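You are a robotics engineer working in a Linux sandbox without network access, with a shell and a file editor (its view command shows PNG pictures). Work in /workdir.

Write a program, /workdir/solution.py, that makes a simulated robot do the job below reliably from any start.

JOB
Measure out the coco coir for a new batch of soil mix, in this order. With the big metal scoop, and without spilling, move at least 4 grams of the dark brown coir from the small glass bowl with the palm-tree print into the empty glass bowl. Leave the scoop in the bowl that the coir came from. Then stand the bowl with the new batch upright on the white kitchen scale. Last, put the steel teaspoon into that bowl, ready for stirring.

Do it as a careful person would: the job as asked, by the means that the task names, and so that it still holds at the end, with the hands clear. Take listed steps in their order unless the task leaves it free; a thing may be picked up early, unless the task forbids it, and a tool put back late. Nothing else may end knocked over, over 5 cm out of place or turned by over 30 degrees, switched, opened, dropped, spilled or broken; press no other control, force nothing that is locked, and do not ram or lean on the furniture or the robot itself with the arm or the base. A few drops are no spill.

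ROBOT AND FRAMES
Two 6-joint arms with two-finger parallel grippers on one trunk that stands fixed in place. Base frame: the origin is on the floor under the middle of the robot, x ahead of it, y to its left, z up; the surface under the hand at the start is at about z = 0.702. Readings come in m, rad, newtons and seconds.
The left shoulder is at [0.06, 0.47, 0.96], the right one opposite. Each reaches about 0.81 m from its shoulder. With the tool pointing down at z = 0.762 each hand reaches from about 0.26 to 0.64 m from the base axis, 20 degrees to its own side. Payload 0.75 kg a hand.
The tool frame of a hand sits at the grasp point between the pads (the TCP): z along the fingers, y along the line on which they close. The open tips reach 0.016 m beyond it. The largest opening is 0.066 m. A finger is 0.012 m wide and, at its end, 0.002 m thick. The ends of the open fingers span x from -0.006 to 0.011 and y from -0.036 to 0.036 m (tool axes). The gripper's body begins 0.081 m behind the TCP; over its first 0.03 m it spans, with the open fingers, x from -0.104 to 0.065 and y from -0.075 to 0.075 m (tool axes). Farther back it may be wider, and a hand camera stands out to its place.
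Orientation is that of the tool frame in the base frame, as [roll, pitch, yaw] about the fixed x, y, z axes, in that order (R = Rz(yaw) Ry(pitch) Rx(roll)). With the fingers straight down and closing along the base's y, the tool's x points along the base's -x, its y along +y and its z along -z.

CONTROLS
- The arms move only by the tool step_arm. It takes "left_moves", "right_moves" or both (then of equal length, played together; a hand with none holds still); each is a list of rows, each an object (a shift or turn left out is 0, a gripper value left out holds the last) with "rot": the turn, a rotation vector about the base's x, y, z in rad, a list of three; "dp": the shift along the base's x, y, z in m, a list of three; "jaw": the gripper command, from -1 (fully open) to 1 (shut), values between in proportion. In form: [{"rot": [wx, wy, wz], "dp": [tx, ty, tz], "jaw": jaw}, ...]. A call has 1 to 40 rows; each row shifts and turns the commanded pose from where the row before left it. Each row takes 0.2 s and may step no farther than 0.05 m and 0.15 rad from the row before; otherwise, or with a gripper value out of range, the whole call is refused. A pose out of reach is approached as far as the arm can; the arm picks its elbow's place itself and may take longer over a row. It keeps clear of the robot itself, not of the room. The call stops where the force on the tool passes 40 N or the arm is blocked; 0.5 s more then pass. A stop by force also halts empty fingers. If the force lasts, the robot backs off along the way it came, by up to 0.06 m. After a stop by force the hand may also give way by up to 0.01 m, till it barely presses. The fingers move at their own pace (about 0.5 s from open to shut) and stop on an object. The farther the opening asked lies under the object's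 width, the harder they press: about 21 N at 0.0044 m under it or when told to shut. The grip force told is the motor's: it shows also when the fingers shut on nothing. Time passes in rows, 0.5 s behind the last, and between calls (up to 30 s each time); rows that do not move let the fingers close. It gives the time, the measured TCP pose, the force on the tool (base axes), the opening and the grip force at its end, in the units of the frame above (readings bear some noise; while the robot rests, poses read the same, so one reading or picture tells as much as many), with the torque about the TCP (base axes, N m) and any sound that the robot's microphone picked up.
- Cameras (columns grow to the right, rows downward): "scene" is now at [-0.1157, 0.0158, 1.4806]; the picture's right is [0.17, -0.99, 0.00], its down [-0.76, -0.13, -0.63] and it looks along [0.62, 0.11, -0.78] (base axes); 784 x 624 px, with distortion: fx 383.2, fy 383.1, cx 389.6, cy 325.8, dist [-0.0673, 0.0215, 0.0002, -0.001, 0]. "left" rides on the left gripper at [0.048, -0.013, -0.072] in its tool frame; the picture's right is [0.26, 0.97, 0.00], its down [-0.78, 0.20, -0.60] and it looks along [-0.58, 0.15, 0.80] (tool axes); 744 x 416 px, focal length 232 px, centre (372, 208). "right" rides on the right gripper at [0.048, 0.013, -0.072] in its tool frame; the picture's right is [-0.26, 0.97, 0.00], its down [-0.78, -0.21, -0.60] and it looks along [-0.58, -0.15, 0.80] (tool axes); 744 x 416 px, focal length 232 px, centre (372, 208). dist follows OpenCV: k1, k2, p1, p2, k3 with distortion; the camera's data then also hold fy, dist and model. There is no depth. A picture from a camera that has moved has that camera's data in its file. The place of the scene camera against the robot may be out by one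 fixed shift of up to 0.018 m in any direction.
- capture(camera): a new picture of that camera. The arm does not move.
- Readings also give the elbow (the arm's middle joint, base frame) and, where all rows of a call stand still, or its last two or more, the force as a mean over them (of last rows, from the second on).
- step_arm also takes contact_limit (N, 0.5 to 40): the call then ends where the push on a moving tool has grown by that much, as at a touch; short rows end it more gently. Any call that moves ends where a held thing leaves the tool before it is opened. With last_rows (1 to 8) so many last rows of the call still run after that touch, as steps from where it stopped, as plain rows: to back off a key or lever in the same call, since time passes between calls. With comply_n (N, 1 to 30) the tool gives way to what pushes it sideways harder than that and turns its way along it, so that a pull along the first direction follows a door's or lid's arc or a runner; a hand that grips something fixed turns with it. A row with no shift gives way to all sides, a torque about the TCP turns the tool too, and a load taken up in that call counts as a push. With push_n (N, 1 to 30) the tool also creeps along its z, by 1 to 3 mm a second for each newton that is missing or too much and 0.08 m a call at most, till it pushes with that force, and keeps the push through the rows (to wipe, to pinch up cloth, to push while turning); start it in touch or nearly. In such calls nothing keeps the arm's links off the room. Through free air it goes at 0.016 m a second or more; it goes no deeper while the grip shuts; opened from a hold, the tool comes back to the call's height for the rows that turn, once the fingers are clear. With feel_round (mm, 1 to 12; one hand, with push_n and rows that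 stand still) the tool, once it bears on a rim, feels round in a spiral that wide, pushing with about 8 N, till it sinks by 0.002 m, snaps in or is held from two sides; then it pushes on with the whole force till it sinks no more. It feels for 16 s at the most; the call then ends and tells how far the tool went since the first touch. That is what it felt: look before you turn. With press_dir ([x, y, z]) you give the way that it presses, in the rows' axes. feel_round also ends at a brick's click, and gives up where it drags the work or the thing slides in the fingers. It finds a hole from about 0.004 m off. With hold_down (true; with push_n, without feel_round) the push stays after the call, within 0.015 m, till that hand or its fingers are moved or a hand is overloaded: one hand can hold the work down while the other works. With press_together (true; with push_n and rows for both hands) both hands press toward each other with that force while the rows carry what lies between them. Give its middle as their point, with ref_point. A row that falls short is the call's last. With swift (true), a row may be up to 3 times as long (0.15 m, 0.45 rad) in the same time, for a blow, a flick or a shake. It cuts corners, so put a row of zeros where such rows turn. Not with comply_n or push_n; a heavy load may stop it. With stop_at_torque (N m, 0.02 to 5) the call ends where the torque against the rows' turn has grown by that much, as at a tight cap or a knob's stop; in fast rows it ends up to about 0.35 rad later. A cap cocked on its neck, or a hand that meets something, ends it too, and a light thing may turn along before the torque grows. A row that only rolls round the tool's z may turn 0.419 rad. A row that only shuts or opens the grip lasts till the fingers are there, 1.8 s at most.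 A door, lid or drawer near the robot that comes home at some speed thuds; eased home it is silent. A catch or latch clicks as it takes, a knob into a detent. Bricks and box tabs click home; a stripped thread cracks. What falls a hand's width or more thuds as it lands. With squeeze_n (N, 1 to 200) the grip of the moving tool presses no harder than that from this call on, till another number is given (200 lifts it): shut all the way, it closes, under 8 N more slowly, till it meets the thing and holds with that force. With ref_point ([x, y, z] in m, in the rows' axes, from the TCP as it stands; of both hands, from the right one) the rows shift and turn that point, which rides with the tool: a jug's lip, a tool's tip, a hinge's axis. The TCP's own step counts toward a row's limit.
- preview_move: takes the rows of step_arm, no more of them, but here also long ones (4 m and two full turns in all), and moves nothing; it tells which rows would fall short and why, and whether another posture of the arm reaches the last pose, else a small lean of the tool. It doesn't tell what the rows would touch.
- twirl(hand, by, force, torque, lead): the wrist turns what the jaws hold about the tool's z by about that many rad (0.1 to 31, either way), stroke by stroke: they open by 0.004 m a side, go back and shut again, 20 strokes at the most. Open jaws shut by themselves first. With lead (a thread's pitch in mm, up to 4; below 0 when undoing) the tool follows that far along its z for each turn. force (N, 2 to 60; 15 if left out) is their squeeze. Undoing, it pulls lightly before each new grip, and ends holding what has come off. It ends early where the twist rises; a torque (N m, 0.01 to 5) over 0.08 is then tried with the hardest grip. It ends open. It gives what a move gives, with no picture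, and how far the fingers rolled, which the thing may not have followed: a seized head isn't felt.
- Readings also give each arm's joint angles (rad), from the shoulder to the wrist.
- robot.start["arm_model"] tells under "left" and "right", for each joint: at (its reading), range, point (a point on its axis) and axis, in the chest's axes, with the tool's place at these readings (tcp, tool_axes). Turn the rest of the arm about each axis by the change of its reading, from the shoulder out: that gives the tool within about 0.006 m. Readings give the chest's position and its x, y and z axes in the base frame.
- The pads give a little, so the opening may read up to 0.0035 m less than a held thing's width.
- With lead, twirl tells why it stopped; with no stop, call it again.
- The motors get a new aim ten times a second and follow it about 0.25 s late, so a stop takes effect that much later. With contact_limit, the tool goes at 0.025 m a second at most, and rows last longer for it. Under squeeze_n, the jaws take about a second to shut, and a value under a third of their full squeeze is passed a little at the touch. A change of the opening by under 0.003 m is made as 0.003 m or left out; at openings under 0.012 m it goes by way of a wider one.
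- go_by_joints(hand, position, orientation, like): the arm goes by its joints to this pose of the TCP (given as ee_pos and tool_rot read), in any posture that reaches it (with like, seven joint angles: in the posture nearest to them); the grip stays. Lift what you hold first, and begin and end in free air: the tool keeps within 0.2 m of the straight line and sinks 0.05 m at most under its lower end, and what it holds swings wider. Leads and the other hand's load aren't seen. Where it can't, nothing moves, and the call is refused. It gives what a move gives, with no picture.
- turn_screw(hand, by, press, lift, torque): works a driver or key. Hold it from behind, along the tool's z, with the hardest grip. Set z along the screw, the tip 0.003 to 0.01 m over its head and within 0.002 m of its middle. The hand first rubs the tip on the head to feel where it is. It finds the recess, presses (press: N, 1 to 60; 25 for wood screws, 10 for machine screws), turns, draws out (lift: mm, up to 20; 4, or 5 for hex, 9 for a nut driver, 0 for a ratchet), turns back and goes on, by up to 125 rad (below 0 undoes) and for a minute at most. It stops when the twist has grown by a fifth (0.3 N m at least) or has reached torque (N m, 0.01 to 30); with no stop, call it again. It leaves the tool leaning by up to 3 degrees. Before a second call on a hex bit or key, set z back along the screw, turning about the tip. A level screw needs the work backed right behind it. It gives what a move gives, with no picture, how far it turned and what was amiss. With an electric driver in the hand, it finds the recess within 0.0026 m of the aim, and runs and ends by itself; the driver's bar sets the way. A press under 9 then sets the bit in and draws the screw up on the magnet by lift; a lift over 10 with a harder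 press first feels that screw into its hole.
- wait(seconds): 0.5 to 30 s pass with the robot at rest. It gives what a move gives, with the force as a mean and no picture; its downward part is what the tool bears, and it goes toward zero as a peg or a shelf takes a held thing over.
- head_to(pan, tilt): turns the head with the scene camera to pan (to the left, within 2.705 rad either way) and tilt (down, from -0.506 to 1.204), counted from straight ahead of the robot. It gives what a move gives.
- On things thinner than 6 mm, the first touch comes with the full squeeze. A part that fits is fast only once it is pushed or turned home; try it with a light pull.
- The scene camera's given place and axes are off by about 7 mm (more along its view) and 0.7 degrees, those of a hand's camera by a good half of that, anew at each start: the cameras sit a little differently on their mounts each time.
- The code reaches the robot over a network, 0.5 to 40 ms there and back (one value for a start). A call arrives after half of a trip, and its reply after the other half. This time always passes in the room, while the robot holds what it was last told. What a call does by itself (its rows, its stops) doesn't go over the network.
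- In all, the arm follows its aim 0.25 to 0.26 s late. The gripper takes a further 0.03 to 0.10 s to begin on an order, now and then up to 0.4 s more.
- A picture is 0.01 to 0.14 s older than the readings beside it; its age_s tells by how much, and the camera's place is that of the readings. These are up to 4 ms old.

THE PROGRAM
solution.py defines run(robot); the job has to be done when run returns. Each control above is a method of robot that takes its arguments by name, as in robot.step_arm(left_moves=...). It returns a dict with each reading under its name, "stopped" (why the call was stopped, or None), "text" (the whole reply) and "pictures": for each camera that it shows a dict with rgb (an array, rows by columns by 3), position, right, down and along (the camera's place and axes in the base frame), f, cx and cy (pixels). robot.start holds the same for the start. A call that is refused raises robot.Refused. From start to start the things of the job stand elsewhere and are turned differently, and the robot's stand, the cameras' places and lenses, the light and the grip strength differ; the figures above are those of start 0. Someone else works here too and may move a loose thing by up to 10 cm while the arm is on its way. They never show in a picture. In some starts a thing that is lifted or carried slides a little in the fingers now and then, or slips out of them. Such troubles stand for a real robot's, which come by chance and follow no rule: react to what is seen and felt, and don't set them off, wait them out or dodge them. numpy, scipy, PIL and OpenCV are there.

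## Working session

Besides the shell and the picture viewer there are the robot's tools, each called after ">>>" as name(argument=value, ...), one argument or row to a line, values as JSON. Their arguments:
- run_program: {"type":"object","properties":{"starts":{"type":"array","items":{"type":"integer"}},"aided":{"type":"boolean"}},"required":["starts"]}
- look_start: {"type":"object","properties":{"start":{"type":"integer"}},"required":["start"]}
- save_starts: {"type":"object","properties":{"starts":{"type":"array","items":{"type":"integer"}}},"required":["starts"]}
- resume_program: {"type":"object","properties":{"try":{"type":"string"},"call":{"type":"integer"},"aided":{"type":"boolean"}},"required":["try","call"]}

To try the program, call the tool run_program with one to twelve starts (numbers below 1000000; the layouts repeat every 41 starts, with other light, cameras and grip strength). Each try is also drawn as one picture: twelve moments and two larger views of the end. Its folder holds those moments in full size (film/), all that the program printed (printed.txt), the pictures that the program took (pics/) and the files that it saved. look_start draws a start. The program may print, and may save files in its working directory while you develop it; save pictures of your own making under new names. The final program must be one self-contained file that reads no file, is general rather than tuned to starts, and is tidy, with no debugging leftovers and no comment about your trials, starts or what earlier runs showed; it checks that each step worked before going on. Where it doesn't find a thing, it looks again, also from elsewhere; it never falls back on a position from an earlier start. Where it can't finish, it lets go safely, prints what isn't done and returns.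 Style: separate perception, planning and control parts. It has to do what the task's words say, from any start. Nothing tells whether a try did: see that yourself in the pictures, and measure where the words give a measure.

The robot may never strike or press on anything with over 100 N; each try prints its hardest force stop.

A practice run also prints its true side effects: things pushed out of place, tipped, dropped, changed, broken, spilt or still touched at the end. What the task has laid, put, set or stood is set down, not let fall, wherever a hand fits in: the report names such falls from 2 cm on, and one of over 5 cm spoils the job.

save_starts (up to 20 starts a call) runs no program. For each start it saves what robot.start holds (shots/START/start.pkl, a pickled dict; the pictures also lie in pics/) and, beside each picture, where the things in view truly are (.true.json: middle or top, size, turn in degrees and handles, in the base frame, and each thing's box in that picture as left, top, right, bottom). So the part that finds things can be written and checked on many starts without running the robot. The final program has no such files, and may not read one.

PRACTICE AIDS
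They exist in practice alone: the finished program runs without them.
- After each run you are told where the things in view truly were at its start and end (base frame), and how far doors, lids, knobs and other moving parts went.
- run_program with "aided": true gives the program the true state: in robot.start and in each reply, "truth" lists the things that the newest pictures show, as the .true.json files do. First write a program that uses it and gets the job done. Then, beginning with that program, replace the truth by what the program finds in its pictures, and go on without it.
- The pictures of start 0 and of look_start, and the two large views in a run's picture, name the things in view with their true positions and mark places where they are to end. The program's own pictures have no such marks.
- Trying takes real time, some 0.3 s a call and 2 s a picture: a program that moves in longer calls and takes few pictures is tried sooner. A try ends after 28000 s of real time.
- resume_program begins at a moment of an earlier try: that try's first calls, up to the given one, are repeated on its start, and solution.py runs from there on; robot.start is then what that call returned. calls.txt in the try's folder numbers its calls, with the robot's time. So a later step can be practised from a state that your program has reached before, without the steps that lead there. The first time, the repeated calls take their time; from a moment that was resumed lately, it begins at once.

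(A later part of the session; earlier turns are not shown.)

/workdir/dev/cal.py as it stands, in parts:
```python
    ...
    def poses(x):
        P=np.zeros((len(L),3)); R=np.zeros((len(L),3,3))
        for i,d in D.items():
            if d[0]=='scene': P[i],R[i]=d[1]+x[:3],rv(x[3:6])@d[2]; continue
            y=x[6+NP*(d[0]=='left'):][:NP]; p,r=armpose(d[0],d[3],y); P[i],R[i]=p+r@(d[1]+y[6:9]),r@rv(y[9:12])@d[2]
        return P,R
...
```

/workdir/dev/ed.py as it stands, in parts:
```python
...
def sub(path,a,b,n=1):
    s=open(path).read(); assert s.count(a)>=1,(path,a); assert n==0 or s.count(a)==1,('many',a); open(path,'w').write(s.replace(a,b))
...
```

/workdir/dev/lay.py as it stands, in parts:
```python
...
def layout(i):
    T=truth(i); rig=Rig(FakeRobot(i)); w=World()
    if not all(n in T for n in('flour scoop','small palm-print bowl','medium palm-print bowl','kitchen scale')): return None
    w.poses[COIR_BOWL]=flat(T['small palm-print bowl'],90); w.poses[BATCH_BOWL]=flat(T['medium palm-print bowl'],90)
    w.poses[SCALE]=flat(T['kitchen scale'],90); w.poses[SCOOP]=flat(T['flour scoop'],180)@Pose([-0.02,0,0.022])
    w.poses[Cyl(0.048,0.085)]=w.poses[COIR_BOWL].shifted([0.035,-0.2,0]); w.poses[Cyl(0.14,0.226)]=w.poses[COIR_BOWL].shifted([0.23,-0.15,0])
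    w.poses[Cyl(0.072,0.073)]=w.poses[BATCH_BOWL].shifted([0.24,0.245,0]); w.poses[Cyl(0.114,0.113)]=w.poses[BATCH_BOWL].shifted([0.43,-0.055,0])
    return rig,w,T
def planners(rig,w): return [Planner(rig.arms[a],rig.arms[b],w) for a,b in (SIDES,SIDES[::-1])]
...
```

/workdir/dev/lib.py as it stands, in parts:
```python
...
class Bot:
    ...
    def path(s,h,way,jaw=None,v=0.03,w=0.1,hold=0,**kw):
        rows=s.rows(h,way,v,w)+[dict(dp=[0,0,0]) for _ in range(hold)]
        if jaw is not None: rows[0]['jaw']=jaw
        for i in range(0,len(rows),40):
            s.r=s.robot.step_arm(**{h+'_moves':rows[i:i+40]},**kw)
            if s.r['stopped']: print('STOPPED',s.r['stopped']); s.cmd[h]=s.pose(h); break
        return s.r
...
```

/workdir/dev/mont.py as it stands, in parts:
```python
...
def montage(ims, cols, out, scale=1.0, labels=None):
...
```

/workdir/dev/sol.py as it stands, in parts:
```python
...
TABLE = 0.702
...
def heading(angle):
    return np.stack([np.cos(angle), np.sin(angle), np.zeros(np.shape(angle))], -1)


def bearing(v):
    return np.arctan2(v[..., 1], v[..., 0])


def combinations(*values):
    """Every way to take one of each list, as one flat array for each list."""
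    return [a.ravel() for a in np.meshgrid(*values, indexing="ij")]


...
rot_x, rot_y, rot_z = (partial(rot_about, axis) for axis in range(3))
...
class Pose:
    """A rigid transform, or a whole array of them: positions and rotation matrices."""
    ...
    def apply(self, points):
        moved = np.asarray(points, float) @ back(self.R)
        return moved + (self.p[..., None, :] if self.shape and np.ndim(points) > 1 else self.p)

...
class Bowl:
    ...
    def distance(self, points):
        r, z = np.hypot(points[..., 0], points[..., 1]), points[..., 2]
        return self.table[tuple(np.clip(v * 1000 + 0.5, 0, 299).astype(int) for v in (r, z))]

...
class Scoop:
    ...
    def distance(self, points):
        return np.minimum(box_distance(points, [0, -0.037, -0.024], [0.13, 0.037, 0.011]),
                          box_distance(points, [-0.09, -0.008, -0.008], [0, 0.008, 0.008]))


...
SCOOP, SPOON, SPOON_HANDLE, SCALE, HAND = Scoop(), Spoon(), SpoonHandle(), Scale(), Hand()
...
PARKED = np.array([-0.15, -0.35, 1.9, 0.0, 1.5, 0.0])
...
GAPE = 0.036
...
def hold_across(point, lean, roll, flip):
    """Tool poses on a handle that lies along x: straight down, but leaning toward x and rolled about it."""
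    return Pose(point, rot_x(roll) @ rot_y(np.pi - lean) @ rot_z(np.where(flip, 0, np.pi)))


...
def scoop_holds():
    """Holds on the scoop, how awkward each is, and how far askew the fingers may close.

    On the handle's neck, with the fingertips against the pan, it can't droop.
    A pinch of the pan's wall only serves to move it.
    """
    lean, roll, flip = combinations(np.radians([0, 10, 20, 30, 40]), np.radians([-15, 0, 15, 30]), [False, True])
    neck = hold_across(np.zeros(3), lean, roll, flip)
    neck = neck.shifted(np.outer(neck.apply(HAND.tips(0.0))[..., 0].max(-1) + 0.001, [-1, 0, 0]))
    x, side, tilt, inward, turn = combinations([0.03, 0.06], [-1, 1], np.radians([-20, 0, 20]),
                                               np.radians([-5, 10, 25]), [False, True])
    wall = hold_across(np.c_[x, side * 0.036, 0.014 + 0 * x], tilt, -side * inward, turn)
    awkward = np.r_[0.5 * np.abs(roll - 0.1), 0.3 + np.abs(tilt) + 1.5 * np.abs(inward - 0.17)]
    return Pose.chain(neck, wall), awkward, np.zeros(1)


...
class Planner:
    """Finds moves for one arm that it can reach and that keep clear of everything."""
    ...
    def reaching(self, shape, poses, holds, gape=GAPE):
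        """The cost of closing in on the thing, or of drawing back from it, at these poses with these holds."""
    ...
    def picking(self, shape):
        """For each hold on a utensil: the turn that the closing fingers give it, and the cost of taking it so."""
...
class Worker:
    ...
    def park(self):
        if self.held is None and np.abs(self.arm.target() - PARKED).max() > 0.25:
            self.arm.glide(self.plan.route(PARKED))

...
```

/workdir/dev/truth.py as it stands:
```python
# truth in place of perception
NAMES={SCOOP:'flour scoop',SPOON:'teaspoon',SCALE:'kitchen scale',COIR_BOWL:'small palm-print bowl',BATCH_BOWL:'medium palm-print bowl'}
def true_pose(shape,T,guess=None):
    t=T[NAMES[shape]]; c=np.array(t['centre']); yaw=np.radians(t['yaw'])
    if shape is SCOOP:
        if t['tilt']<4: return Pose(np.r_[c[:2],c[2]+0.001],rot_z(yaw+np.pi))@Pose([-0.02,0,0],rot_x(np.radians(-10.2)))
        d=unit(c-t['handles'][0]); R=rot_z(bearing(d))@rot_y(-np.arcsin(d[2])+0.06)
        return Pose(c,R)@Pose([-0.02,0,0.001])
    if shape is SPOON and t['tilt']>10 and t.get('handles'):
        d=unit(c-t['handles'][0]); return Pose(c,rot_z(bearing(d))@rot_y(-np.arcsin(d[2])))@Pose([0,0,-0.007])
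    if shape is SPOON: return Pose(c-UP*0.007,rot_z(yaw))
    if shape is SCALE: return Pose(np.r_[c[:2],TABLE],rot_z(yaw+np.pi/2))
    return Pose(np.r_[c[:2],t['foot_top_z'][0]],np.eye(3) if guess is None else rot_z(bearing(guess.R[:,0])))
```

```bash
cd /workdir; cat src/20_control.py; ls dev; cat dev/build.sh; ls runs/047_start422/pics | tail -40 | grep png; ls runs/047_start422 runs/047_start422/film
```

```text
# =============================================================================
# Control
# =============================================================================

PARKED = np.array([-0.15, -0.35, 1.9, 0.0, 1.5, 0.0])
FULL_OPENING = 0.066
WOOD = np.array([1.0, 0.743, 0.49])


def white_balance(view):
    """Gains for red, green and blue with which the table shows in the usual colour of its wood."""
    colours = view.sample(view.rgb, Grid(0.22, 0.55, -0.4, 0.35, 0.005).points(TABLE)).reshape(-1, 3).astype(float)
    wood = colours[(colours[:, 0] > 1.5 * colours[:, 2]) & (colours[:, 0] > 60)]
    return np.clip(WOOD / np.median(wood / wood[:, :1], axis=0), 0.8, 1.25) if len(wood) > 200 else np.ones(3)


class Arm:
    """Moves one arm along paths of true joint angles.

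    The true angles are the read ones plus offsets that calibration finds. The joints sag under
    the arm's weight and trail by their friction, so the command leads by that much.
    """

    PLAY = np.array([0.0022, 0.017, 0.0065, 0.002, 0.003, 0.0016])
    # The outstretched arm sags toward the shoulder's end, so its command stays short of it.
    SPARE = np.array([0.0, 0.028, 0.0, 0.0, 0.0, 0.0])

    def __init__(self, rig, side):
        self.rig, self.side = rig, side
        self.kin = Kinematics(side, rig.reading)
        self.offsets = np.zeros(6)
        self.base_error = np.zeros(3)
        self.mount_error = np.zeros(6)
        self.way = np.zeros(6)
        self.anchor()
        self.camera = View(rig.reading["pictures"][side], side)
        self.camera.pose = self.read_pose().inv() @ self.camera.pose
        for wedge in HAND.wedges(FULL_OPENING):
            self.camera.hide(wedge)

    def read(self, name):
        return self.rig.reading[f"{self.side}_{name}"]

    def read_pose(self):
        return Pose(self.read("ee_pos"), Rotation.from_euler("xyz", self.read("tool_rot")).as_matrix())

    def read_joints(self):
        return self.kin.inverse(self.read_pose())

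    def joints(self):
        return self.read_joints() + self.offsets

    def target(self):
        """The joint angles that were last asked for."""
        return self.goal + self.offsets

    def forward(self, q):
        return self.kin.forward(q).shifted(self.base_error)

    def pose(self):
        return self.forward(self.joints())

    def inverse(self, tool):
        return self.kin.inverse(tool.shifted(-self.base_error))

    def room(self, q):
        """How far the joints are from their ends, from a straight elbow and a straight wrist."""
        read = q - self.offsets
        low = np.maximum(self.kin.low, [-np.inf, -np.inf, 0.55, -np.inf, 0.15, -np.inf])
        return np.minimum(read - low, self.kin.high + self.SPARE - read).min(-1)

    def bulk(self):
        """A few large balls that cover the whole arm."""
        elbow, wrist, tool = self.kin.links(self.joints())
        return np.r_[balls(np.linspace(self.kin.shoulder, elbow, 5), 0.07), balls(np.linspace(elbow, wrist, 7), 0.05),
                     placed(tool, HAND.BULK)]

    def cover(self, with_hand):
        """Balls that cover the arm closely."""
        elbow, wrist, tool = self.kin.links(self.joints())
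        links = np.r_[balls(np.linspace(self.kin.shoulder, elbow, 8), 0.045),
                      balls(np.linspace(elbow, wrist, 10), 0.038)]
        return np.r_[links, placed(tool, np.r_[HAND.fingers(self.opening()), HAND.BODY])] if with_hand else links

    def opening(self):
        return self.read("opening")

    def command(self, q):
        """The pose to ask for so that the joints come to rest at these readings."""
        return self.kin.forward(q - self.kin.sag(q) + self.way * self.PLAY)

    def anchor(self):
        """Reckon from the present reading what pose the arm was last told."""
        self.goal = self.read_joints()
        self.aim = self.command(self.goal)

    def _rows_to(self, read_goal):
        self.way = np.clip(self.way + (read_goal - self.goal) / 0.004, -1, 1)
        self.goal = read_goal
        aim = self.command(read_goal)
        distance, angle = self.aim.gap(aim)
        n = int(max(distance / 0.048, angle / 0.145)) + 1
        row = {"dp": ((aim.p - self.aim.p) / n).tolist(), "rot": (rot_log(aim.R @ self.aim.R.T) / n).tolist()}
        self.aim = aim
        return [dict(row) for _ in range(n)]

    def _send(self, rows, **options):
        for k in range(0, len(rows), 40):
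            self.rig.reading = self.rig.robot.step_arm(**{f"{self.side}_moves": rows[k:k + 40]}, **options)
            stopped = self.rig.reading["stopped"] or ("out of reach" in self.rig.reading["text"] and "it fell short")
            if stopped:
                self.way = np.zeros(6)
                self.anchor()
                raise Trouble(f"the {self.side} arm stopped: {stopped}")

    def follow(self, path, **options):
        """Play the joint angles, one set to a row."""
        self._send([row for q in path for row in self._rows_to(q - self.offsets)], **options)

    def glide(self, path, speed=0.035, turn=0.12):
        """Go straight in joint space from each set of joint angles to the next."""
        dense, here = [], self.target()
        for q in path:
            distance = self.forward(here).gap(self.forward(q))[0]
            n = int(max(distance / speed, np.abs(q - here).max() / turn)) + 1
            dense += [here + (q - here) * (k + 1) / n for k in range(n)]
            here = q
        self.follow(dense + [here])
        self.anchor()

    def settle(self):
        """Come to rest in free air, so that the next move makes up for what the last one missed."""
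        self.rig.reading = self.rig.robot.wait(seconds=0.5)
        self.anchor()

    def grip(self, width, **options):
        """Move the fingers to an opening; zero shuts them on whatever lies between."""
        jaw = float(np.clip(1 - 2 * width / FULL_OPENING, -1, 1))
        self._send([{"jaw": jaw}, {"jaw": jaw}], **options)


class Rig:
    """The robot's two arms and three cameras."""

    def __init__(self, robot):
        self.robot = robot
        self.reading = robot.start
        self.arms = {side: Arm(self, side) for side in SIDES}
        self.scene_error = np.zeros(6)
        self.gains = {name: white_balance(View(picture, name)) for name, picture in robot.start["pictures"].items()}

    def aim_head(self, pan, tilt):
        self.reading = self.robot.head_to(pan=pan, tilt=tilt)

    def look(self, name):
        """A new picture, with the camera's pose as calibration has it and the robot's own parts masked."""
        arm = self.arms.get(name)
        if arm:
            self.reading = self.robot.wait(seconds=0.5)
        view = View(self.robot.capture(camera=name)["pictures"][name], name)
        view.rgb = cv2.transform(view.rgb, np.diag(self.gains[name]))
        if arm:
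            view.joints = arm.read_joints()
            view.mount = arm.kin.forward(view.joints).inv() @ view.pose
        self.place_camera(view)
        view.hide_robot(np.concatenate([other.cover(other is not arm) for other in self.arms.values()]))
        if arm:
            for wedge in HAND.wedges(arm.opening() + (0.012 if arm.opening() < 0.02 else 0)):
                view.hide((view.pose @ view.mount.inv()).apply(wedge))
        return view

    def place_camera(self, view):
        if view.name in SIDES:
            arm = self.arms[view.name]
            view.pose = arm.forward(view.joints + arm.offsets).nudged(arm.mount_error) @ view.mount
        else:
            view.pose = view.mount.nudged(self.scene_error)
__pycache__
a1.py
b1.py
build.sh
c1.py
cal.py
cal2.py
calls.py
common.py
d1.py
d2.py
d3.py
d4.py
design.py
disp.py
disp2.py
disp3.py
display.png
drops.py
dry.py
dryall.sh
dummy.py
e1.py
e2.py
e3.py
e4.py
e5.py
e6.py
ed.py
final_039_040.py
fitm.py
fitm0.py
fr.py
g1.py
g2.py
g3.py
g4.py
g5.py
g6.py
g7.py
h1.py
h2.py
harness.py
harness_old.py
holds.pkl
jl.py
lay.py
lib.py
loose.py
mont.py
p1.py
p2.py
p3.py
p4.py
p5.py
p6.py
pl.py
rp.py
s1.py
s2.py
s3.py
sfm.py
slip.py
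slip2.py
sol.py
src_0500
src_0815
src_0830
src_1130
src_1320
src_1430
src_1715
src_2045
stub.py
summ.py
t0.py
t1.py
t2.py
t3.py
t4.py
t5.py
t6.py
t7.py
t8.py
t9.py
trace.py
track.pkl
truth.py
v1.py
v2.py
v3.py
v4.py
v5.py
vv.py
w1.py
w10.py
w11.py
w12.py
w13.py
w14.py
w15.py
w2.py
w3.py
w4.py
w5.py
w6.py
w7.py
w8.py
w9.py
x1.py
x2.py
x3.py
x4.py
x4o.py
x5.py
x6.py
x7.py
z1.py
#!/bin/bash
# [REPLAY="run,n"] build.sh [experiment files]  -> solution.py ; also dev/sol.py for offline use
cd /workdir
R=None; [ -n "$REPLAY" ] && R="('${REPLAY%,*}',${REPLAY#*,})"
{ cat src/*.py dev/harness.py; echo "REPLAY=$R"; [ -n "$1" ] && cat "$@"; } > dev/sol.py
if [ -n "$1" ]; then cp dev/sol.py solution.py; else cat src/*.py > solution.py; fi
python3 -m py_compile solution.py
350_scene.png
359_left.png
362_left.png
363_scene.png
366_left.png
369_left.png
370_scene.png
374_left.png
375_scene.png
383_right.png
386_right.png
391_left.png
392_scene.png
397_right.png
400_right.png
403_left.png
404_scene.png
413_left.png
416_left.png
417_scene.png
runs/047_start422:
calls.txt
film
film.png
pics
printed.txt
solution.py

runs/047_start422/film:
00_0s.png
01_51s.png
02_127s.png
03_168s.png
04_248s.png
05_358s.png
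06_475s.png
07_564s.png
08_648s.png
09_704s.png
10_781s.png
11_838s.png
```

```bash
cd /workdir; cat runs/047_start418/calls.txt | cut -c1-150 | sed -n 55,100p; for s in 416 417 419 420 421 422 423; do echo == $s; cat runs/047_start$s/printed.txt; done
```

```text
55 122.2 s step_arm
56 123.2 s wait
57 123.2 s capture
58 126.5 s step_arm
59 127.5 s wait
60 127.5 s capture
61 127.5 s capture
62 137.0 s step_arm
63 140.2 s step_arm
64 141.2 s wait
65 141.2 s capture
66 141.2 s capture
67 147.2 s step_arm
68 148.8 s step_arm
69 149.8 s wait
70 149.8 s capture
71 152.5 s step_arm
72 153.5 s wait
73 153.5 s capture
74 153.5 s capture
75 157.5 s step_arm
76 158.5 s wait
77 158.5 s capture
78 161.2 s step_arm
79 162.2 s wait
80 162.2 s capture
81 162.2 s capture
82 170.8 s step_arm
83 171.8 s wait
84 171.8 s capture
85 174.6 s step_arm
86 175.6 s wait
87 175.6 s capture
88 175.6 s capture
89 184.8 s step_arm
90 185.8 s wait
91 185.8 s capture
92 188.5 s step_arm
93 189.5 s wait
94 189.5 s capture
95 189.5 s capture
96 198.6 s step_arm
97 199.6 s wait
98 199.6 s capture
99 202.3 s step_arm
100 203.3 s wait
== 416
== 417
Setback: the right arm stopped: stopped in row 13 (right hand): the held thing left the tool; the commanded pose is now the measured one.
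== 419
== 420
Setback: the right arm stopped: stopped in row 11 (right hand): the held thing left the tool; the commanded pose is now the measured one.
== 421
== 422
== 423
```

```bash
cd /workdir; cat dev/harness.py dev/dry.py dev/dryall.sh dev/mont.py; python3 - <<'E'
import sys,cv2; sys.path.insert(0,'dev')
from mont import montage
d='runs/047_start422/pics/'
n=['362_left','366_left','369_left','374_left','397_right','400_right','403_left','413_left','416_left']
montage([cv2.imread(d+k+'.png') for k in n],3,'view/a.png',0.8,n)
E
```

```text
# ---------------- dev harness ----------------
import pickle as _pk, time as _time, os as _os, sys as _sys, traceback as _tb
np.set_printoptions(suppress=True,precision=3,linewidth=200)
_F=open('out.txt','w') if __name__!='sol' else _sys.stdout
def P(*a): print(*a,file=_F,flush=True)
class EndOfLog(BaseException): pass
def _pack(r):
    r=dict(r)
    if r.get('pictures'): r['pictures']={k:dict(p,rgb=cv2.imencode('.png',p['rgb'],[16,1])[1]) for k,p in r['pictures'].items()}
    return r
def _unpack(r):
    r=dict(r)
    if r.get('pictures'): r['pictures']={k:dict(p,rgb=cv2.imdecode(p['rgb'],1)) for k,p in r['pictures'].items()}
    return r
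def _flat(x):
    if isinstance(x,dict): return [v for k in sorted(x) for v in _flat(x[k])]
    if isinstance(x,(list,tuple,np.ndarray)): return [v for e in x for v in _flat(e)]
    return [float(x)] if isinstance(x,(int,float)) else [hash(x)%7]
class Spy:
    """Logs calls; with replay=(run,n) answers the first n calls from that run's log."""
    def __init__(s,robot,replay=None):
        s._r=robot; s.calls=[]; s.truth={}; s.n=0; s.queue=[]; s.warned=False
        s.Refused=robot.Refused if robot else type('Refused',(Exception,),{})
        if replay:
            D=_pk.load(open(f'/workdir/runs/{replay[0]}/log.pkl','rb')); s.start=_unpack(D['start']); s.queue=D['calls'][:replay[1]]
        else: s.start=robot.start
        s._take(s.start)
    def _take(s,r):
        for t in r.get('truth') or []: s.truth[t['name']]=t
    def __getattr__(s,name):
        def g(**kw):
            if s.queue:
                n0,kw0,p=s.queue.pop(0)
                if n0!=name: raise EndOfLog(f'diverged at {s.n+1}: {n0} vs {name}')
                a,b=_flat(kw0),_flat(kw)
                if not s.warned and (len(a)!=len(b) or np.abs(np.array(a)-b).max()>2e-4): P('replay: other arguments at call',s.n+1); s.warned=True
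                r=_unpack(p)
            elif s._r is None: raise EndOfLog('end of log')
            else:
                r=getattr(s._r,name)(**kw); p=_pack(r)
            s._take(r); s.n+=1; s.calls.append((name,kw,p))
            if r.get('stopped'): P('STOPPED',s.n,r['stopped'])
            return r
        return g
VIEWS=[]
_look=Rig.look
def _spy_look(self,name,*a,**k):
    v=_look(self,name,*a,**k); v.n=self.robot.n; v.free0=np.packbits(v.free>0.5); v.truth=dict(self.robot.truth); v.tools={s:(a.pose(),a.opening()) for s,a in self.arms.items()}; VIEWS.append(v)
    if len(VIEWS)>26: VIEWS[-27].rgb=VIEWS[-27].free=None
    return v
Rig.look=_spy_look
def dump(robot,fits=()):
    def pack(v):
        d={k:x for k,x in v.__dict__.items() if k not in('cache','pose','mount','tools','rgb')}
        d['pose']=(v.pose.p,v.pose.R); d['mount']=(v.mount.p,v.mount.R); d['tools']={s:(t.p,t.R,o) for s,(t,o) in v.tools.items()}
        d['free']=v.free0; d.pop('free0'); return d
    _pk.dump(dict(views=[pack(v) for v in VIEWS],calls=robot.calls,fits=fits,start=_pack(robot.start)),open('log.pkl','wb'))
def load(run):
    D=_pk.load(open(f'/workdir/runs/{run}/log.pkl','rb')); out=[]
    for d in D['views']:
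        v=View.__new__(View); v.__dict__.update(d); v.pose=Pose(*d['pose']); v.mount=Pose(*d['mount']); v.cache={}
        v.rgb=cv2.imdecode(d['rgb'] if 'rgb' in d else D['calls'][d['n']-1][2]['pictures'][d['name']]['rgb'],1)
        v.free=np.unpackbits(d['free'])[:v.rgb[...,0].size].reshape(v.rgb.shape[:2]).astype(np.float32)
        v.tools={s:(Pose(t[0],t[1]),t[2]) for s,t in d['tools'].items()}; out.append(v)
    return out,D
# dry run with a perfect fake arm, to catch crashes before using the simulator
from lay import *
import sol,os
W0=sol.World.__init__; C0=sol.Clutter.__init__
def moved(shape,T,w,rng):
    P0=true_pose(shape,T)
    if os.environ.get('MOVE')!=shape.name: return P0
    while True:
        Q=P0.shifted(heading(rng.uniform(0,6.28))*rng.uniform(0.05,0.1)); pts=Q.apply(shape.hull if hasattr(shape,'hull') else shape.outline(UP)[0])
        if w.distance(pts,(shape,)).min()>0.005 and Q.apply(shape.MIDDLE)[0]>0.22: print('MOVE',shape.name,Q.p[:2],round(np.degrees(bearing(Q.R[:,0])))); return Q
_ris=sol.Planner.rising
def ris(s,*a):
    r=_ris(s,*a); print('RISE',(r.p[-1]-r.p[0]).round(2)); return r
sol.Planner.rising=ris
def loc(shape,poses,*a):
    T=poses[shape]
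    if shape in (SPOON,SCOOP) and T.p[2]<TABLE+0.036:
        r=np.random.default_rng(len(sol.VIEWS)); T=Pose(np.r_[T.p[:2],TABLE],rot_z(bearing(T.R[:,0])))@shape.LYING
        return T.nudged(r.normal(size=6)*[0.0005,0.0005,0.0007,0.015,0.012,0.01])
    return T
for i in map(int,sys.argv[1:]):
    rig,w,T=layout(i); print('LAYOUT',i,flush=True); sol.VIEWS.clear(); sol.FITS.clear()
    sol.World.__init__=lambda s,W0=W0,w=w:(W0(s),setattr(s,'extra',{k:v for k,v in w.poses.items() if isinstance(k,Cyl)}))[0]
    class R(FakeRobot):
        Refused=type('Refused',(Exception,),{})
        def __init__(s,i):
            super().__init__(i); s.start['truth']=list(T.values()); s.r=dict(s.start)
        def step_arm(s,**k):
            for side in SIDES:
                for row in k.get(side+'_moves',[]):
                    s.r[side+'_ee_pos']=np.array(s.r[side+'_ee_pos'])+row.get('dp',0); s.r['clock']+=0.2
                    s.r[side+'_tool_rot']=(Rotation.from_rotvec(row.get('rot',[0,0,0]))*Rotation.from_euler('xyz',s.r[side+'_tool_rot'])).as_euler('xyz')
                    if 'jaw' in row: s.r[side+'_opening']=max(0.01,(1-row['jaw'])*0.033)
            s.r['stopped']=None; return dict(s.r,pictures={})
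        def wait(s,**k): return s.step_arm()
        head_to=wait
        def capture(s,camera): return s.start
    sol.calibrate=lambda *a:None; sol.locate=loc; sol.dump=lambda *r:None
    rng=np.random.default_rng(i+int(os.environ.get('SEED',0))*100); off=np.r_[rng.uniform(-0.008,0.008,2),0]; sol.find=lambda shape,*a:moved(shape,T,w,rng).shifted(off); sol.in_hand=lambda s,g,*a:g; sol.coir_grams=lambda *a:9; sol.Clutter.__init__=lambda s,p,v,C0=C0:C0(s,p,[])
    sol.Worker.grips=lambda s:True; sol.run(R(i)); print('ok')
#!/bin/bash
# dryall.sh layouts...  (env MOVE, SEED)
cd /workdir/dev; export OMP_NUM_THREADS=1 OPENBLAS_NUM_THREADS=1
printf '%s\n' "$@" | xargs -P2 -I{} sh -c 'python3 dry.py {} 2>&1 | grep "LAYOUT\|^T:\|Stopped\|Error\|Trace\|line [0-9]\|RISE\|MOVE \|grasp" | sed "s/.*grasp /g:/; s/LAYOUT//" | cut -c1-90 | uniq -c | sed "s/^ *1 //; s/^ *//" | tr "\n" "|" | cut -c1-420; echo' | grep .
import sys, cv2, numpy as np
def montage(ims, cols, out, scale=1.0, labels=None):
    ims=[cv2.resize(i,None,fx=scale,fy=scale,interpolation=cv2.INTER_AREA if scale<1 else cv2.INTER_CUBIC) if scale!=1 else i.copy() for i in ims]
    h=max(i.shape[0] for i in ims); w=max(i.shape[1] for i in ims)
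    rows=(len(ims)+cols-1)//cols
    M=np.zeros((rows*h,cols*w,3),np.uint8)
    for k,i in enumerate(ims):
        if i.ndim==2: i=cv2.cvtColor(i,cv2.COLOR_GRAY2BGR)
        if labels is not None: cv2.putText(i,str(labels[k]),(3,14),0,0.5,(0,255,255),1)
        M[(k//cols)*h:(k//cols)*h+i.shape[0],(k%cols)*w:(k%cols)*w+i.shape[1]]=i
    cv2.imwrite(out,M)
if __name__=='__main__':
    out,cols,scale=sys.argv[1],int(sys.argv[2]),float(sys.argv[3])
    montage([cv2.imread(f) for f in sys.argv[4:]],cols,out,scale,[f.split('/')[-1] for f in sys.argv[4:]])
```

View /workdir/view/a.png

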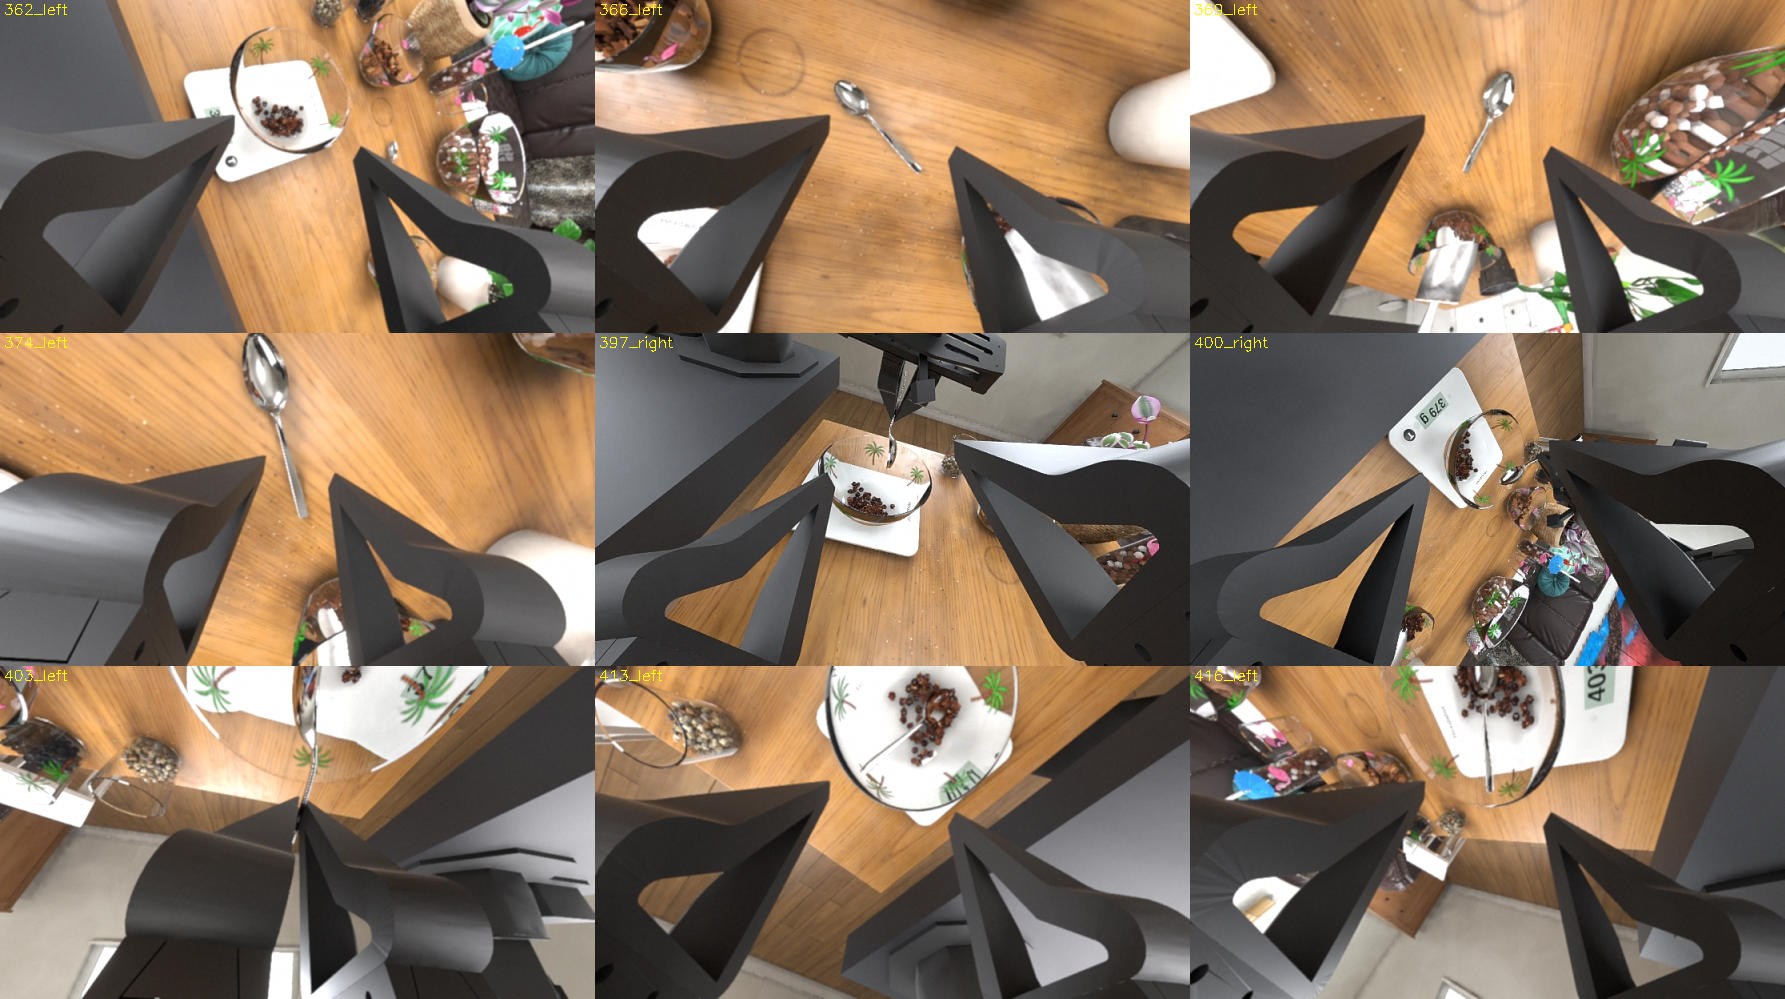

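```bash
cd /workdir/dev; cat lay.py; cat > y1.py <<'E'
from lay import *
import time
rig,w,T=layout(8)
print({k.name if hasattr(k,'name') else k:(v.p.round(3),round(np.degrees(bearing(v.R[:,0])))) for k,v in w.poses.items()})
R=rot_z(np.radians(70)); w.poses[SCOOP]=Pose(np.array([0.172,-0.306,TABLE])-R@[0.02,0,0],R)@SCOOP.LYING
for a in rig.arms.values():
    a.goal=PARKED
pl=Planner(rig.arms['right'],rig.arms['left'],w)
x, side, tilt, inward, turn = combinations([0.03, 0.06,0.085,0.1], [-1, 1], np.radians([-60,-40,-20, 0, 20,40,60]), np.radians([-50,-35,-20,-5, 10, 25,40,55]), [False, True])
z=np.interp(x,SCOOP.STATIONS[:,0],SCOOP.STATIONS[:,2])+0.0035
wall = hold_across(np.c_[x, side * 0.036, z], tilt, -side * inward, turn)
for lee in (0,0.008):
  w.leeway=lee
  for gape in (GAPE,0.02):
    c=pl.reaching(SCOOP,w.poses[SCOOP],wall,gape)
    print(lee,gape,np.isfinite(c).sum())
    for k in np.argsort(c)[:12]:
        if np.isfinite(c[k]): print('  ',x[k],side[k],round(np.degrees(tilt[k])),round(np.degrees(inward[k])),turn[k],round(c[k],2))
E
export OMP_NUM_THREADS=1 OPENBLAS_NUM_THREADS=1; python3 y1.py
```

```text
import sys,json,pickle; sys.path.insert(0,'/workdir/dev')
from sol import *
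class Cyl:
    def __init__(s,r,h): s.r=r; s.h=h
    def distance(s,p):
        a=np.hypot(p[...,0],p[...,1])-s.r; b=p[...,2]-s.h
        return np.hypot(np.maximum(a,0),np.maximum(b,0))+np.minimum(np.maximum(a,b),0)
def truth(i):
    T={}
    for c in ['scene','left','right']:
        for t in json.load(open(f'/workdir/shots/{i}/pics/000_{c}.true.json'))['things']: T.setdefault(t['name'],t)
    return T
def flat(t,dyaw=0): return Pose(np.r_[t['centre'][:2],TABLE],rot_z(np.radians(t['yaw']+dyaw)))
class FakeRobot:
    def __init__(s,i): s.start=pickle.load(open(f'/workdir/shots/{i}/start.pkl','rb'))
def layout(i):
    T=truth(i); rig=Rig(FakeRobot(i)); w=World()
    if not all(n in T for n in('flour scoop','small palm-print bowl','medium palm-print bowl','kitchen scale')): return None
    w.poses[COIR_BOWL]=flat(T['small palm-print bowl'],90); w.poses[BATCH_BOWL]=flat(T['medium palm-print bowl'],90)
    w.poses[SCALE]=flat(T['kitchen scale'],90); w.poses[SCOOP]=flat(T['flour scoop'],180)@Pose([-0.02,0,0.022])
    w.poses[Cyl(0.048,0.085)]=w.poses[COIR_BOWL].shifted([0.035,-0.2,0]); w.poses[Cyl(0.14,0.226)]=w.poses[COIR_BOWL].shifted([0.23,-0.15,0])
    w.poses[Cyl(0.072,0.073)]=w.poses[BATCH_BOWL].shifted([0.24,0.245,0]); w.poses[Cyl(0.114,0.113)]=w.poses[BATCH_BOWL].shifted([0.43,-0.055,0])
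    return rig,w,T
def planners(rig,w): return [Planner(rig.arms[a],rig.arms[b],w) for a,b in (SIDES,SIDES[::-1])]
def park(rig):
    r=dict(rig.reading)
    for s,a in rig.arms.items():
        t=a.kin.forward(PARKED); r[s+'_ee_pos']=t.p; r[s+'_tool_rot']=Rotation.from_matrix(t.R).as_euler('xyz')
    rig.reading=r
    for a in rig.arms.values(): a.anchor()
def angles(h):
    z=h.R[:,2]; return f"lean {np.degrees(np.arcsin(z[0])):3.0f} roll {np.degrees(np.arctan2(z[1],-z[2])):3.0f} flip {int(h.R[0,0]<0)}"
{'coir bowl': (array([ 0.41 , -0.17 ,  0.702]), 0), 'batch bowl': (array([0.32 , 0.   , 0.702]), 0), 'scale': (array([0.27 , 0.19 , 0.702]), 0), 'scoop': (array([ 0.273, -0.311,  0.724]), 99), <lay.Cyl object at 0x7fb161b101a0>: (array([ 0.445, -0.37 ,  0.702]), 0), <lay.Cyl object at 0x7fb1627460d0>: (array([ 0.64 , -0.32 ,  0.702]), 0), <lay.Cyl object at 0x7fb162746210>: (array([0.56 , 0.245, 0.702]), 0), <lay.Cyl object at 0x7fb1767eb490>: (array([ 0.75 , -0.055,  0.702]), 0)}
0 0.036 16
   0.085 -1 0 40 False 0.07
   0.06 -1 0 40 False 0.27
   0.06 -1 0 40 True 0.32
   0.06 -1 -20 40 False 0.44
   0.085 -1 0 40 True 0.5
   0.1 -1 0 40 False 0.5
   0.085 -1 -20 25 True 0.51
   0.085 -1 -20 25 False 0.55
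   0.06 -1 -20 40 True 0.56
   0.06 -1 -20 25 True 0.68
   0.06 -1 -20 25 False 0.68
   0.06 -1 20 55 False 0.73
0 0.02 21
   0.085 -1 0 40 False 0.07
   0.03 -1 -20 40 False 0.21
   0.03 -1 -20 40 True 0.21
   0.06 -1 0 40 False 0.27
   0.06 -1 0 40 True 0.32
   0.06 -1 -20 40 False 0.44
   0.1 -1 0 40 False 0.47
   0.085 -1 0 40 True 0.5
   0.085 -1 -20 25 True 0.51
   0.03 -1 0 40 False 0.55
   0.085 -1 -20 25 False 0.55
   0.06 -1 -20 40 True 0.56
0.008 0.036 53
   0.085 -1 0 40 False 0.07
   0.03 -1 -20 40 False 0.21
   0.03 -1 -20 40 True 0.25
   0.06 -1 0 40 False 0.27
   0.06 -1 0 40 True 0.32
   0.06 -1 -20 40 False 0.44
   0.085 -1 0 40 True 0.5
   0.1 -1 0 40 False 0.5
   0.085 -1 -20 25 True 0.51
   0.03 -1 0 40 False 0.55
   0.085 -1 -20 25 False 0.55
   0.06 -1 -20 40 True 0.56
0.008 0.02 51
   0.085 -1 0 40 False 0.07
   0.03 -1 -20 40 False 0.21
   0.03 -1 -20 40 True 0.21
   0.06 -1 0 40 False 0.27
   0.06 -1 0 40 True 0.32
   0.06 -1 -20 40 False 0.44
   0.1 -1 0 40 False 0.47
   0.085 -1 0 40 True 0.5
   0.085 -1 -20 25 True 0.51
   0.03 -1 0 40 False 0.55
   0.085 -1 -20 25 False 0.55
   0.06 -1 -20 40 True 0.56
```

```bash
cd /workdir; cat dev/ed.py; python3 - <<'E'
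import sys; sys.path.insert(0,'dev')
from ed import *
sub(L,"""    x, side, tilt, inward, turn = combinations([0.03, 0.06], [-1, 1], np.radians([-20, 0, 20]),
                                               np.radians([-5, 10, 25]), [False, True])
    wall = hold_across(np.c_[x, side * 0.036, 0.014 + 0 * x], tilt, -side * inward, turn)
    awkward = np.r_[0.5 * np.abs(roll - 0.1), 0.3 + np.abs(tilt) + 1.5 * np.abs(inward - 0.17)]
""","""    x, side, tilt, inward, turn = combinations([0.03, 0.06, 0.085], [-1, 1], np.radians([-20, 0, 20]),
                                               np.radians([-5, 10, 25, 37, 49]), [False, True])
    tips = np.c_[x, side * 0.034, np.interp(x, SCOOP.STATIONS[:, 0], SCOOP.STATIONS[:, 2]) - 0.013]
    wall = hold_across(tips, tilt, -side * inward, turn) @ Pose([0, 0, -0.016])
    clumsy = 0.3 + np.abs(tilt) + 1.5 * np.abs(inward - 0.17) + 0.3 * (x > 0.07)
    awkward = np.r_[0.5 * np.abs(roll - 0.1), clumsy]
""")
E
dev/build.sh dev/truth.py dev/trace.py; cd dev; cat > y2.py <<'E'
# which moved scoops can't be taken?
from lay import *
import sol,time
sh={'scoop':SCOOP}[sys.argv[1]]
rng=np.random.default_rng(int(sys.argv[2]))
for i in map(int,sys.argv[3:]):
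    L=layout(i)
    if L is None: continue
    rig,w,T=L; park(rig); pl=planners(rig,w)[0]; P0=w.poses[sh]; out=[]
    for a in np.radians([120,150,180,210,240,270]):
      for dy in (-30,0,30):
        mid=P0.apply(sh.MIDDLE)+0.1*heading(a); R=rot_z(np.radians(dy))@P0.R; Q=Pose(mid-R@sh.MIDDLE,R)
        if w.distance(Q.apply(sh.hull),(sh,)).min()<0.003: continue
        w.poses[sh]=Q; r='X'
        for lee in (0,0.008):
            w.leeway=lee; c=pl.picking(sh)[1]
            if np.isfinite(c).any(): r='.' if lee==0 else 'l'; break
        out.append(r if r=='.' else f' {r}({mid[0]:.2f},{mid[1]:.2f},{np.degrees(bearing(R[:,0])):.0f})')
    print(i,P0.apply(sh.MIDDLE)[:2].round(2),round(np.degrees(bearing(P0.R[:,0]))),''.join(out),flush=True)
E
export OMP_NUM_THREADS=1 OPENBLAS_NUM_THREADS=1; time (python3 y2.py scoop 0 $(seq 0 20) > /tmp/a.txt & python3 y2.py scoop 0 $(seq 21 40) > /tmp/b.txt; wait); cat /tmp/a.txt /tmp/b.txt
```

```text
import re
G,S,C,K,P_,L,J=['/workdir/src/'+f for f in ('10_geometry.py','15_shapes.py','20_control.py','30_calibration.py','40_perception.py','50_planning.py','60_job.py')]
def sub(path,a,b,n=1):
    s=open(path).read(); assert s.count(a)>=1,(path,a); assert n==0 or s.count(a)==1,('many',a); open(path,'w').write(s.replace(a,b))
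def between(path,a,b,new):
    s=open(path).read(); i=s.index(a); j=s.index(b,i) if b else len(s); open(path,'w').write(s[:i]+new+s[j:])
0 [ 0.26 -0.16] -38 ..................
1 [ 0.32 -0.32] 51 ..................
2 [ 0.27 -0.31] 96 ..................
3 [ 0.33 -0.23] 56 ..................
4 [ 0.26 -0.18] -93 ...... l(0.16,-0.18,-123)...........
5 [ 0.24 -0.21] 56 ..... l(0.15,-0.16,86).. X(0.13,-0.21,86).. l(0.15,-0.26,86)......
6 [ 0.32 -0.16] -84 ..................
7 [ 0.31 -0.19] -147 ..................
8 [ 0.27 -0.29] 99 .... l(0.18,-0.24,99)... l(0.17,-0.29,129).........
9 [ 0.25 -0.14] -88 ... l(0.16,-0.09,-118).. X(0.15,-0.14,-118) l(0.15,-0.14,-88). l(0.16,-0.19,-118)........
10 [ 0.27 -0.4 ] 94 ..................
11 [ 0.29 -0.38] -67 ..................
12 [ 0.26 -0.12] -18 ..................
13 [ 0.31 -0.22] -90 ..................
14 [ 0.26 -0.36] -47 ..................
15 [ 0.27 -0.17] 105 ..................
16 [ 0.25 -0.2 ] 20 ...... l(0.15,-0.20,-10)...........
17 [ 0.3 -0.2] -99 ..................
18 [ 0.24 -0.16] -163 ... l(0.16,-0.11,167) l(0.16,-0.11,-163) X(0.16,-0.11,-133) X(0.14,-0.15,167) X(0.14,-0.15,-163) X(0.14,-0.15,-133) l(0.16,-0.21,167) l(0.16,-0.21,-163) X(0.16,-0.21,-133)......
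19 [ 0.24 -0.23] -135  l(0.19,-0.15,-165).. X(0.15,-0.18,-165) X(0.15,-0.18,-135) X(0.15,-0.18,-105) X(0.14,-0.23,-165) X(0.14,-0.23,-135) X(0.14,-0.23,-105) X(0.15,-0.28,-165) X(0.15,-0.28,-135) X(0.15,-0.28,-105)......
20 [ 0.28 -0.25] 44 ..................
21 [ 0.25 -0.16] 176 ... l(0.16,-0.11,146). l(0.16,-0.11,-154) X(0.15,-0.16,146) l(0.15,-0.16,176) X(0.15,-0.16,-154) l(0.16,-0.21,146). l(0.16,-0.21,-154)......
22 [ 0.31 -0.18] -102 ..................
23 [ 0.26 -0.18] -113 ... l(0.17,-0.13,-143).. X(0.16,-0.18,-143) l(0.16,-0.18,-113). l(0.17,-0.23,-143)........
24 [ 0.26 -0.16] -103 ...... X(0.16,-0.16,-133) l(0.16,-0.16,-103)..........
25 [ 0.3  -0.33] 101 ..................
26 [ 0.24 -0.28] 86 ..... X(0.15,-0.23,116). X(0.14,-0.28,86) X(0.14,-0.28,116).. X(0.15,-0.33,116)......
27 [ 0.32 -0.25] 66 ..................
28 [ 0.25 -0.26] -18 ..................
29 [ 0.26 -0.18] -81 ..................
30 [ 0.27 -0.13] -55 ..................
31 [ 0.3  -0.22] 32 ..................
32 [ 0.25 -0.18] -19 ..................
33 [ 0.25 -0.18] 33 ...... l(0.15,-0.18,3)...........
34 [ 0.24 -0.13] -38 ..... l(0.16,-0.08,-8).. X(0.14,-0.13,-8).........
35 [ 0.27 -0.23] -110 ...... l(0.17,-0.23,-140)...........
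36 [ 0.29 -0.26] 9 ..................
37 [ 0.24 -0.26] 126 ... l(0.16,-0.21,96) X(0.16,-0.21,126) l(0.16,-0.21,156) X(0.14,-0.26,96) X(0.14,-0.26,126) X(0.14,-0.26,156) l(0.16,-0.31,96) X(0.16,-0.31,126) l(0.16,-0.31,156)......
38 [ 0.28 -0.26] -57 ..................
39 [ 0.26 -0.19] 0 ....... l(0.16,-0.19,0)..........
40 [ 0.23 -0.26] 58 .. l(0.18,-0.17,88). l(0.15,-0.21,58) X(0.15,-0.21,88). l(0.13,-0.26,58) X(0.13,-0.26,88).. X(0.15,-0.31,88)......
real	0m8.913s
user	0m16.916s
sys	0m0.198s
```

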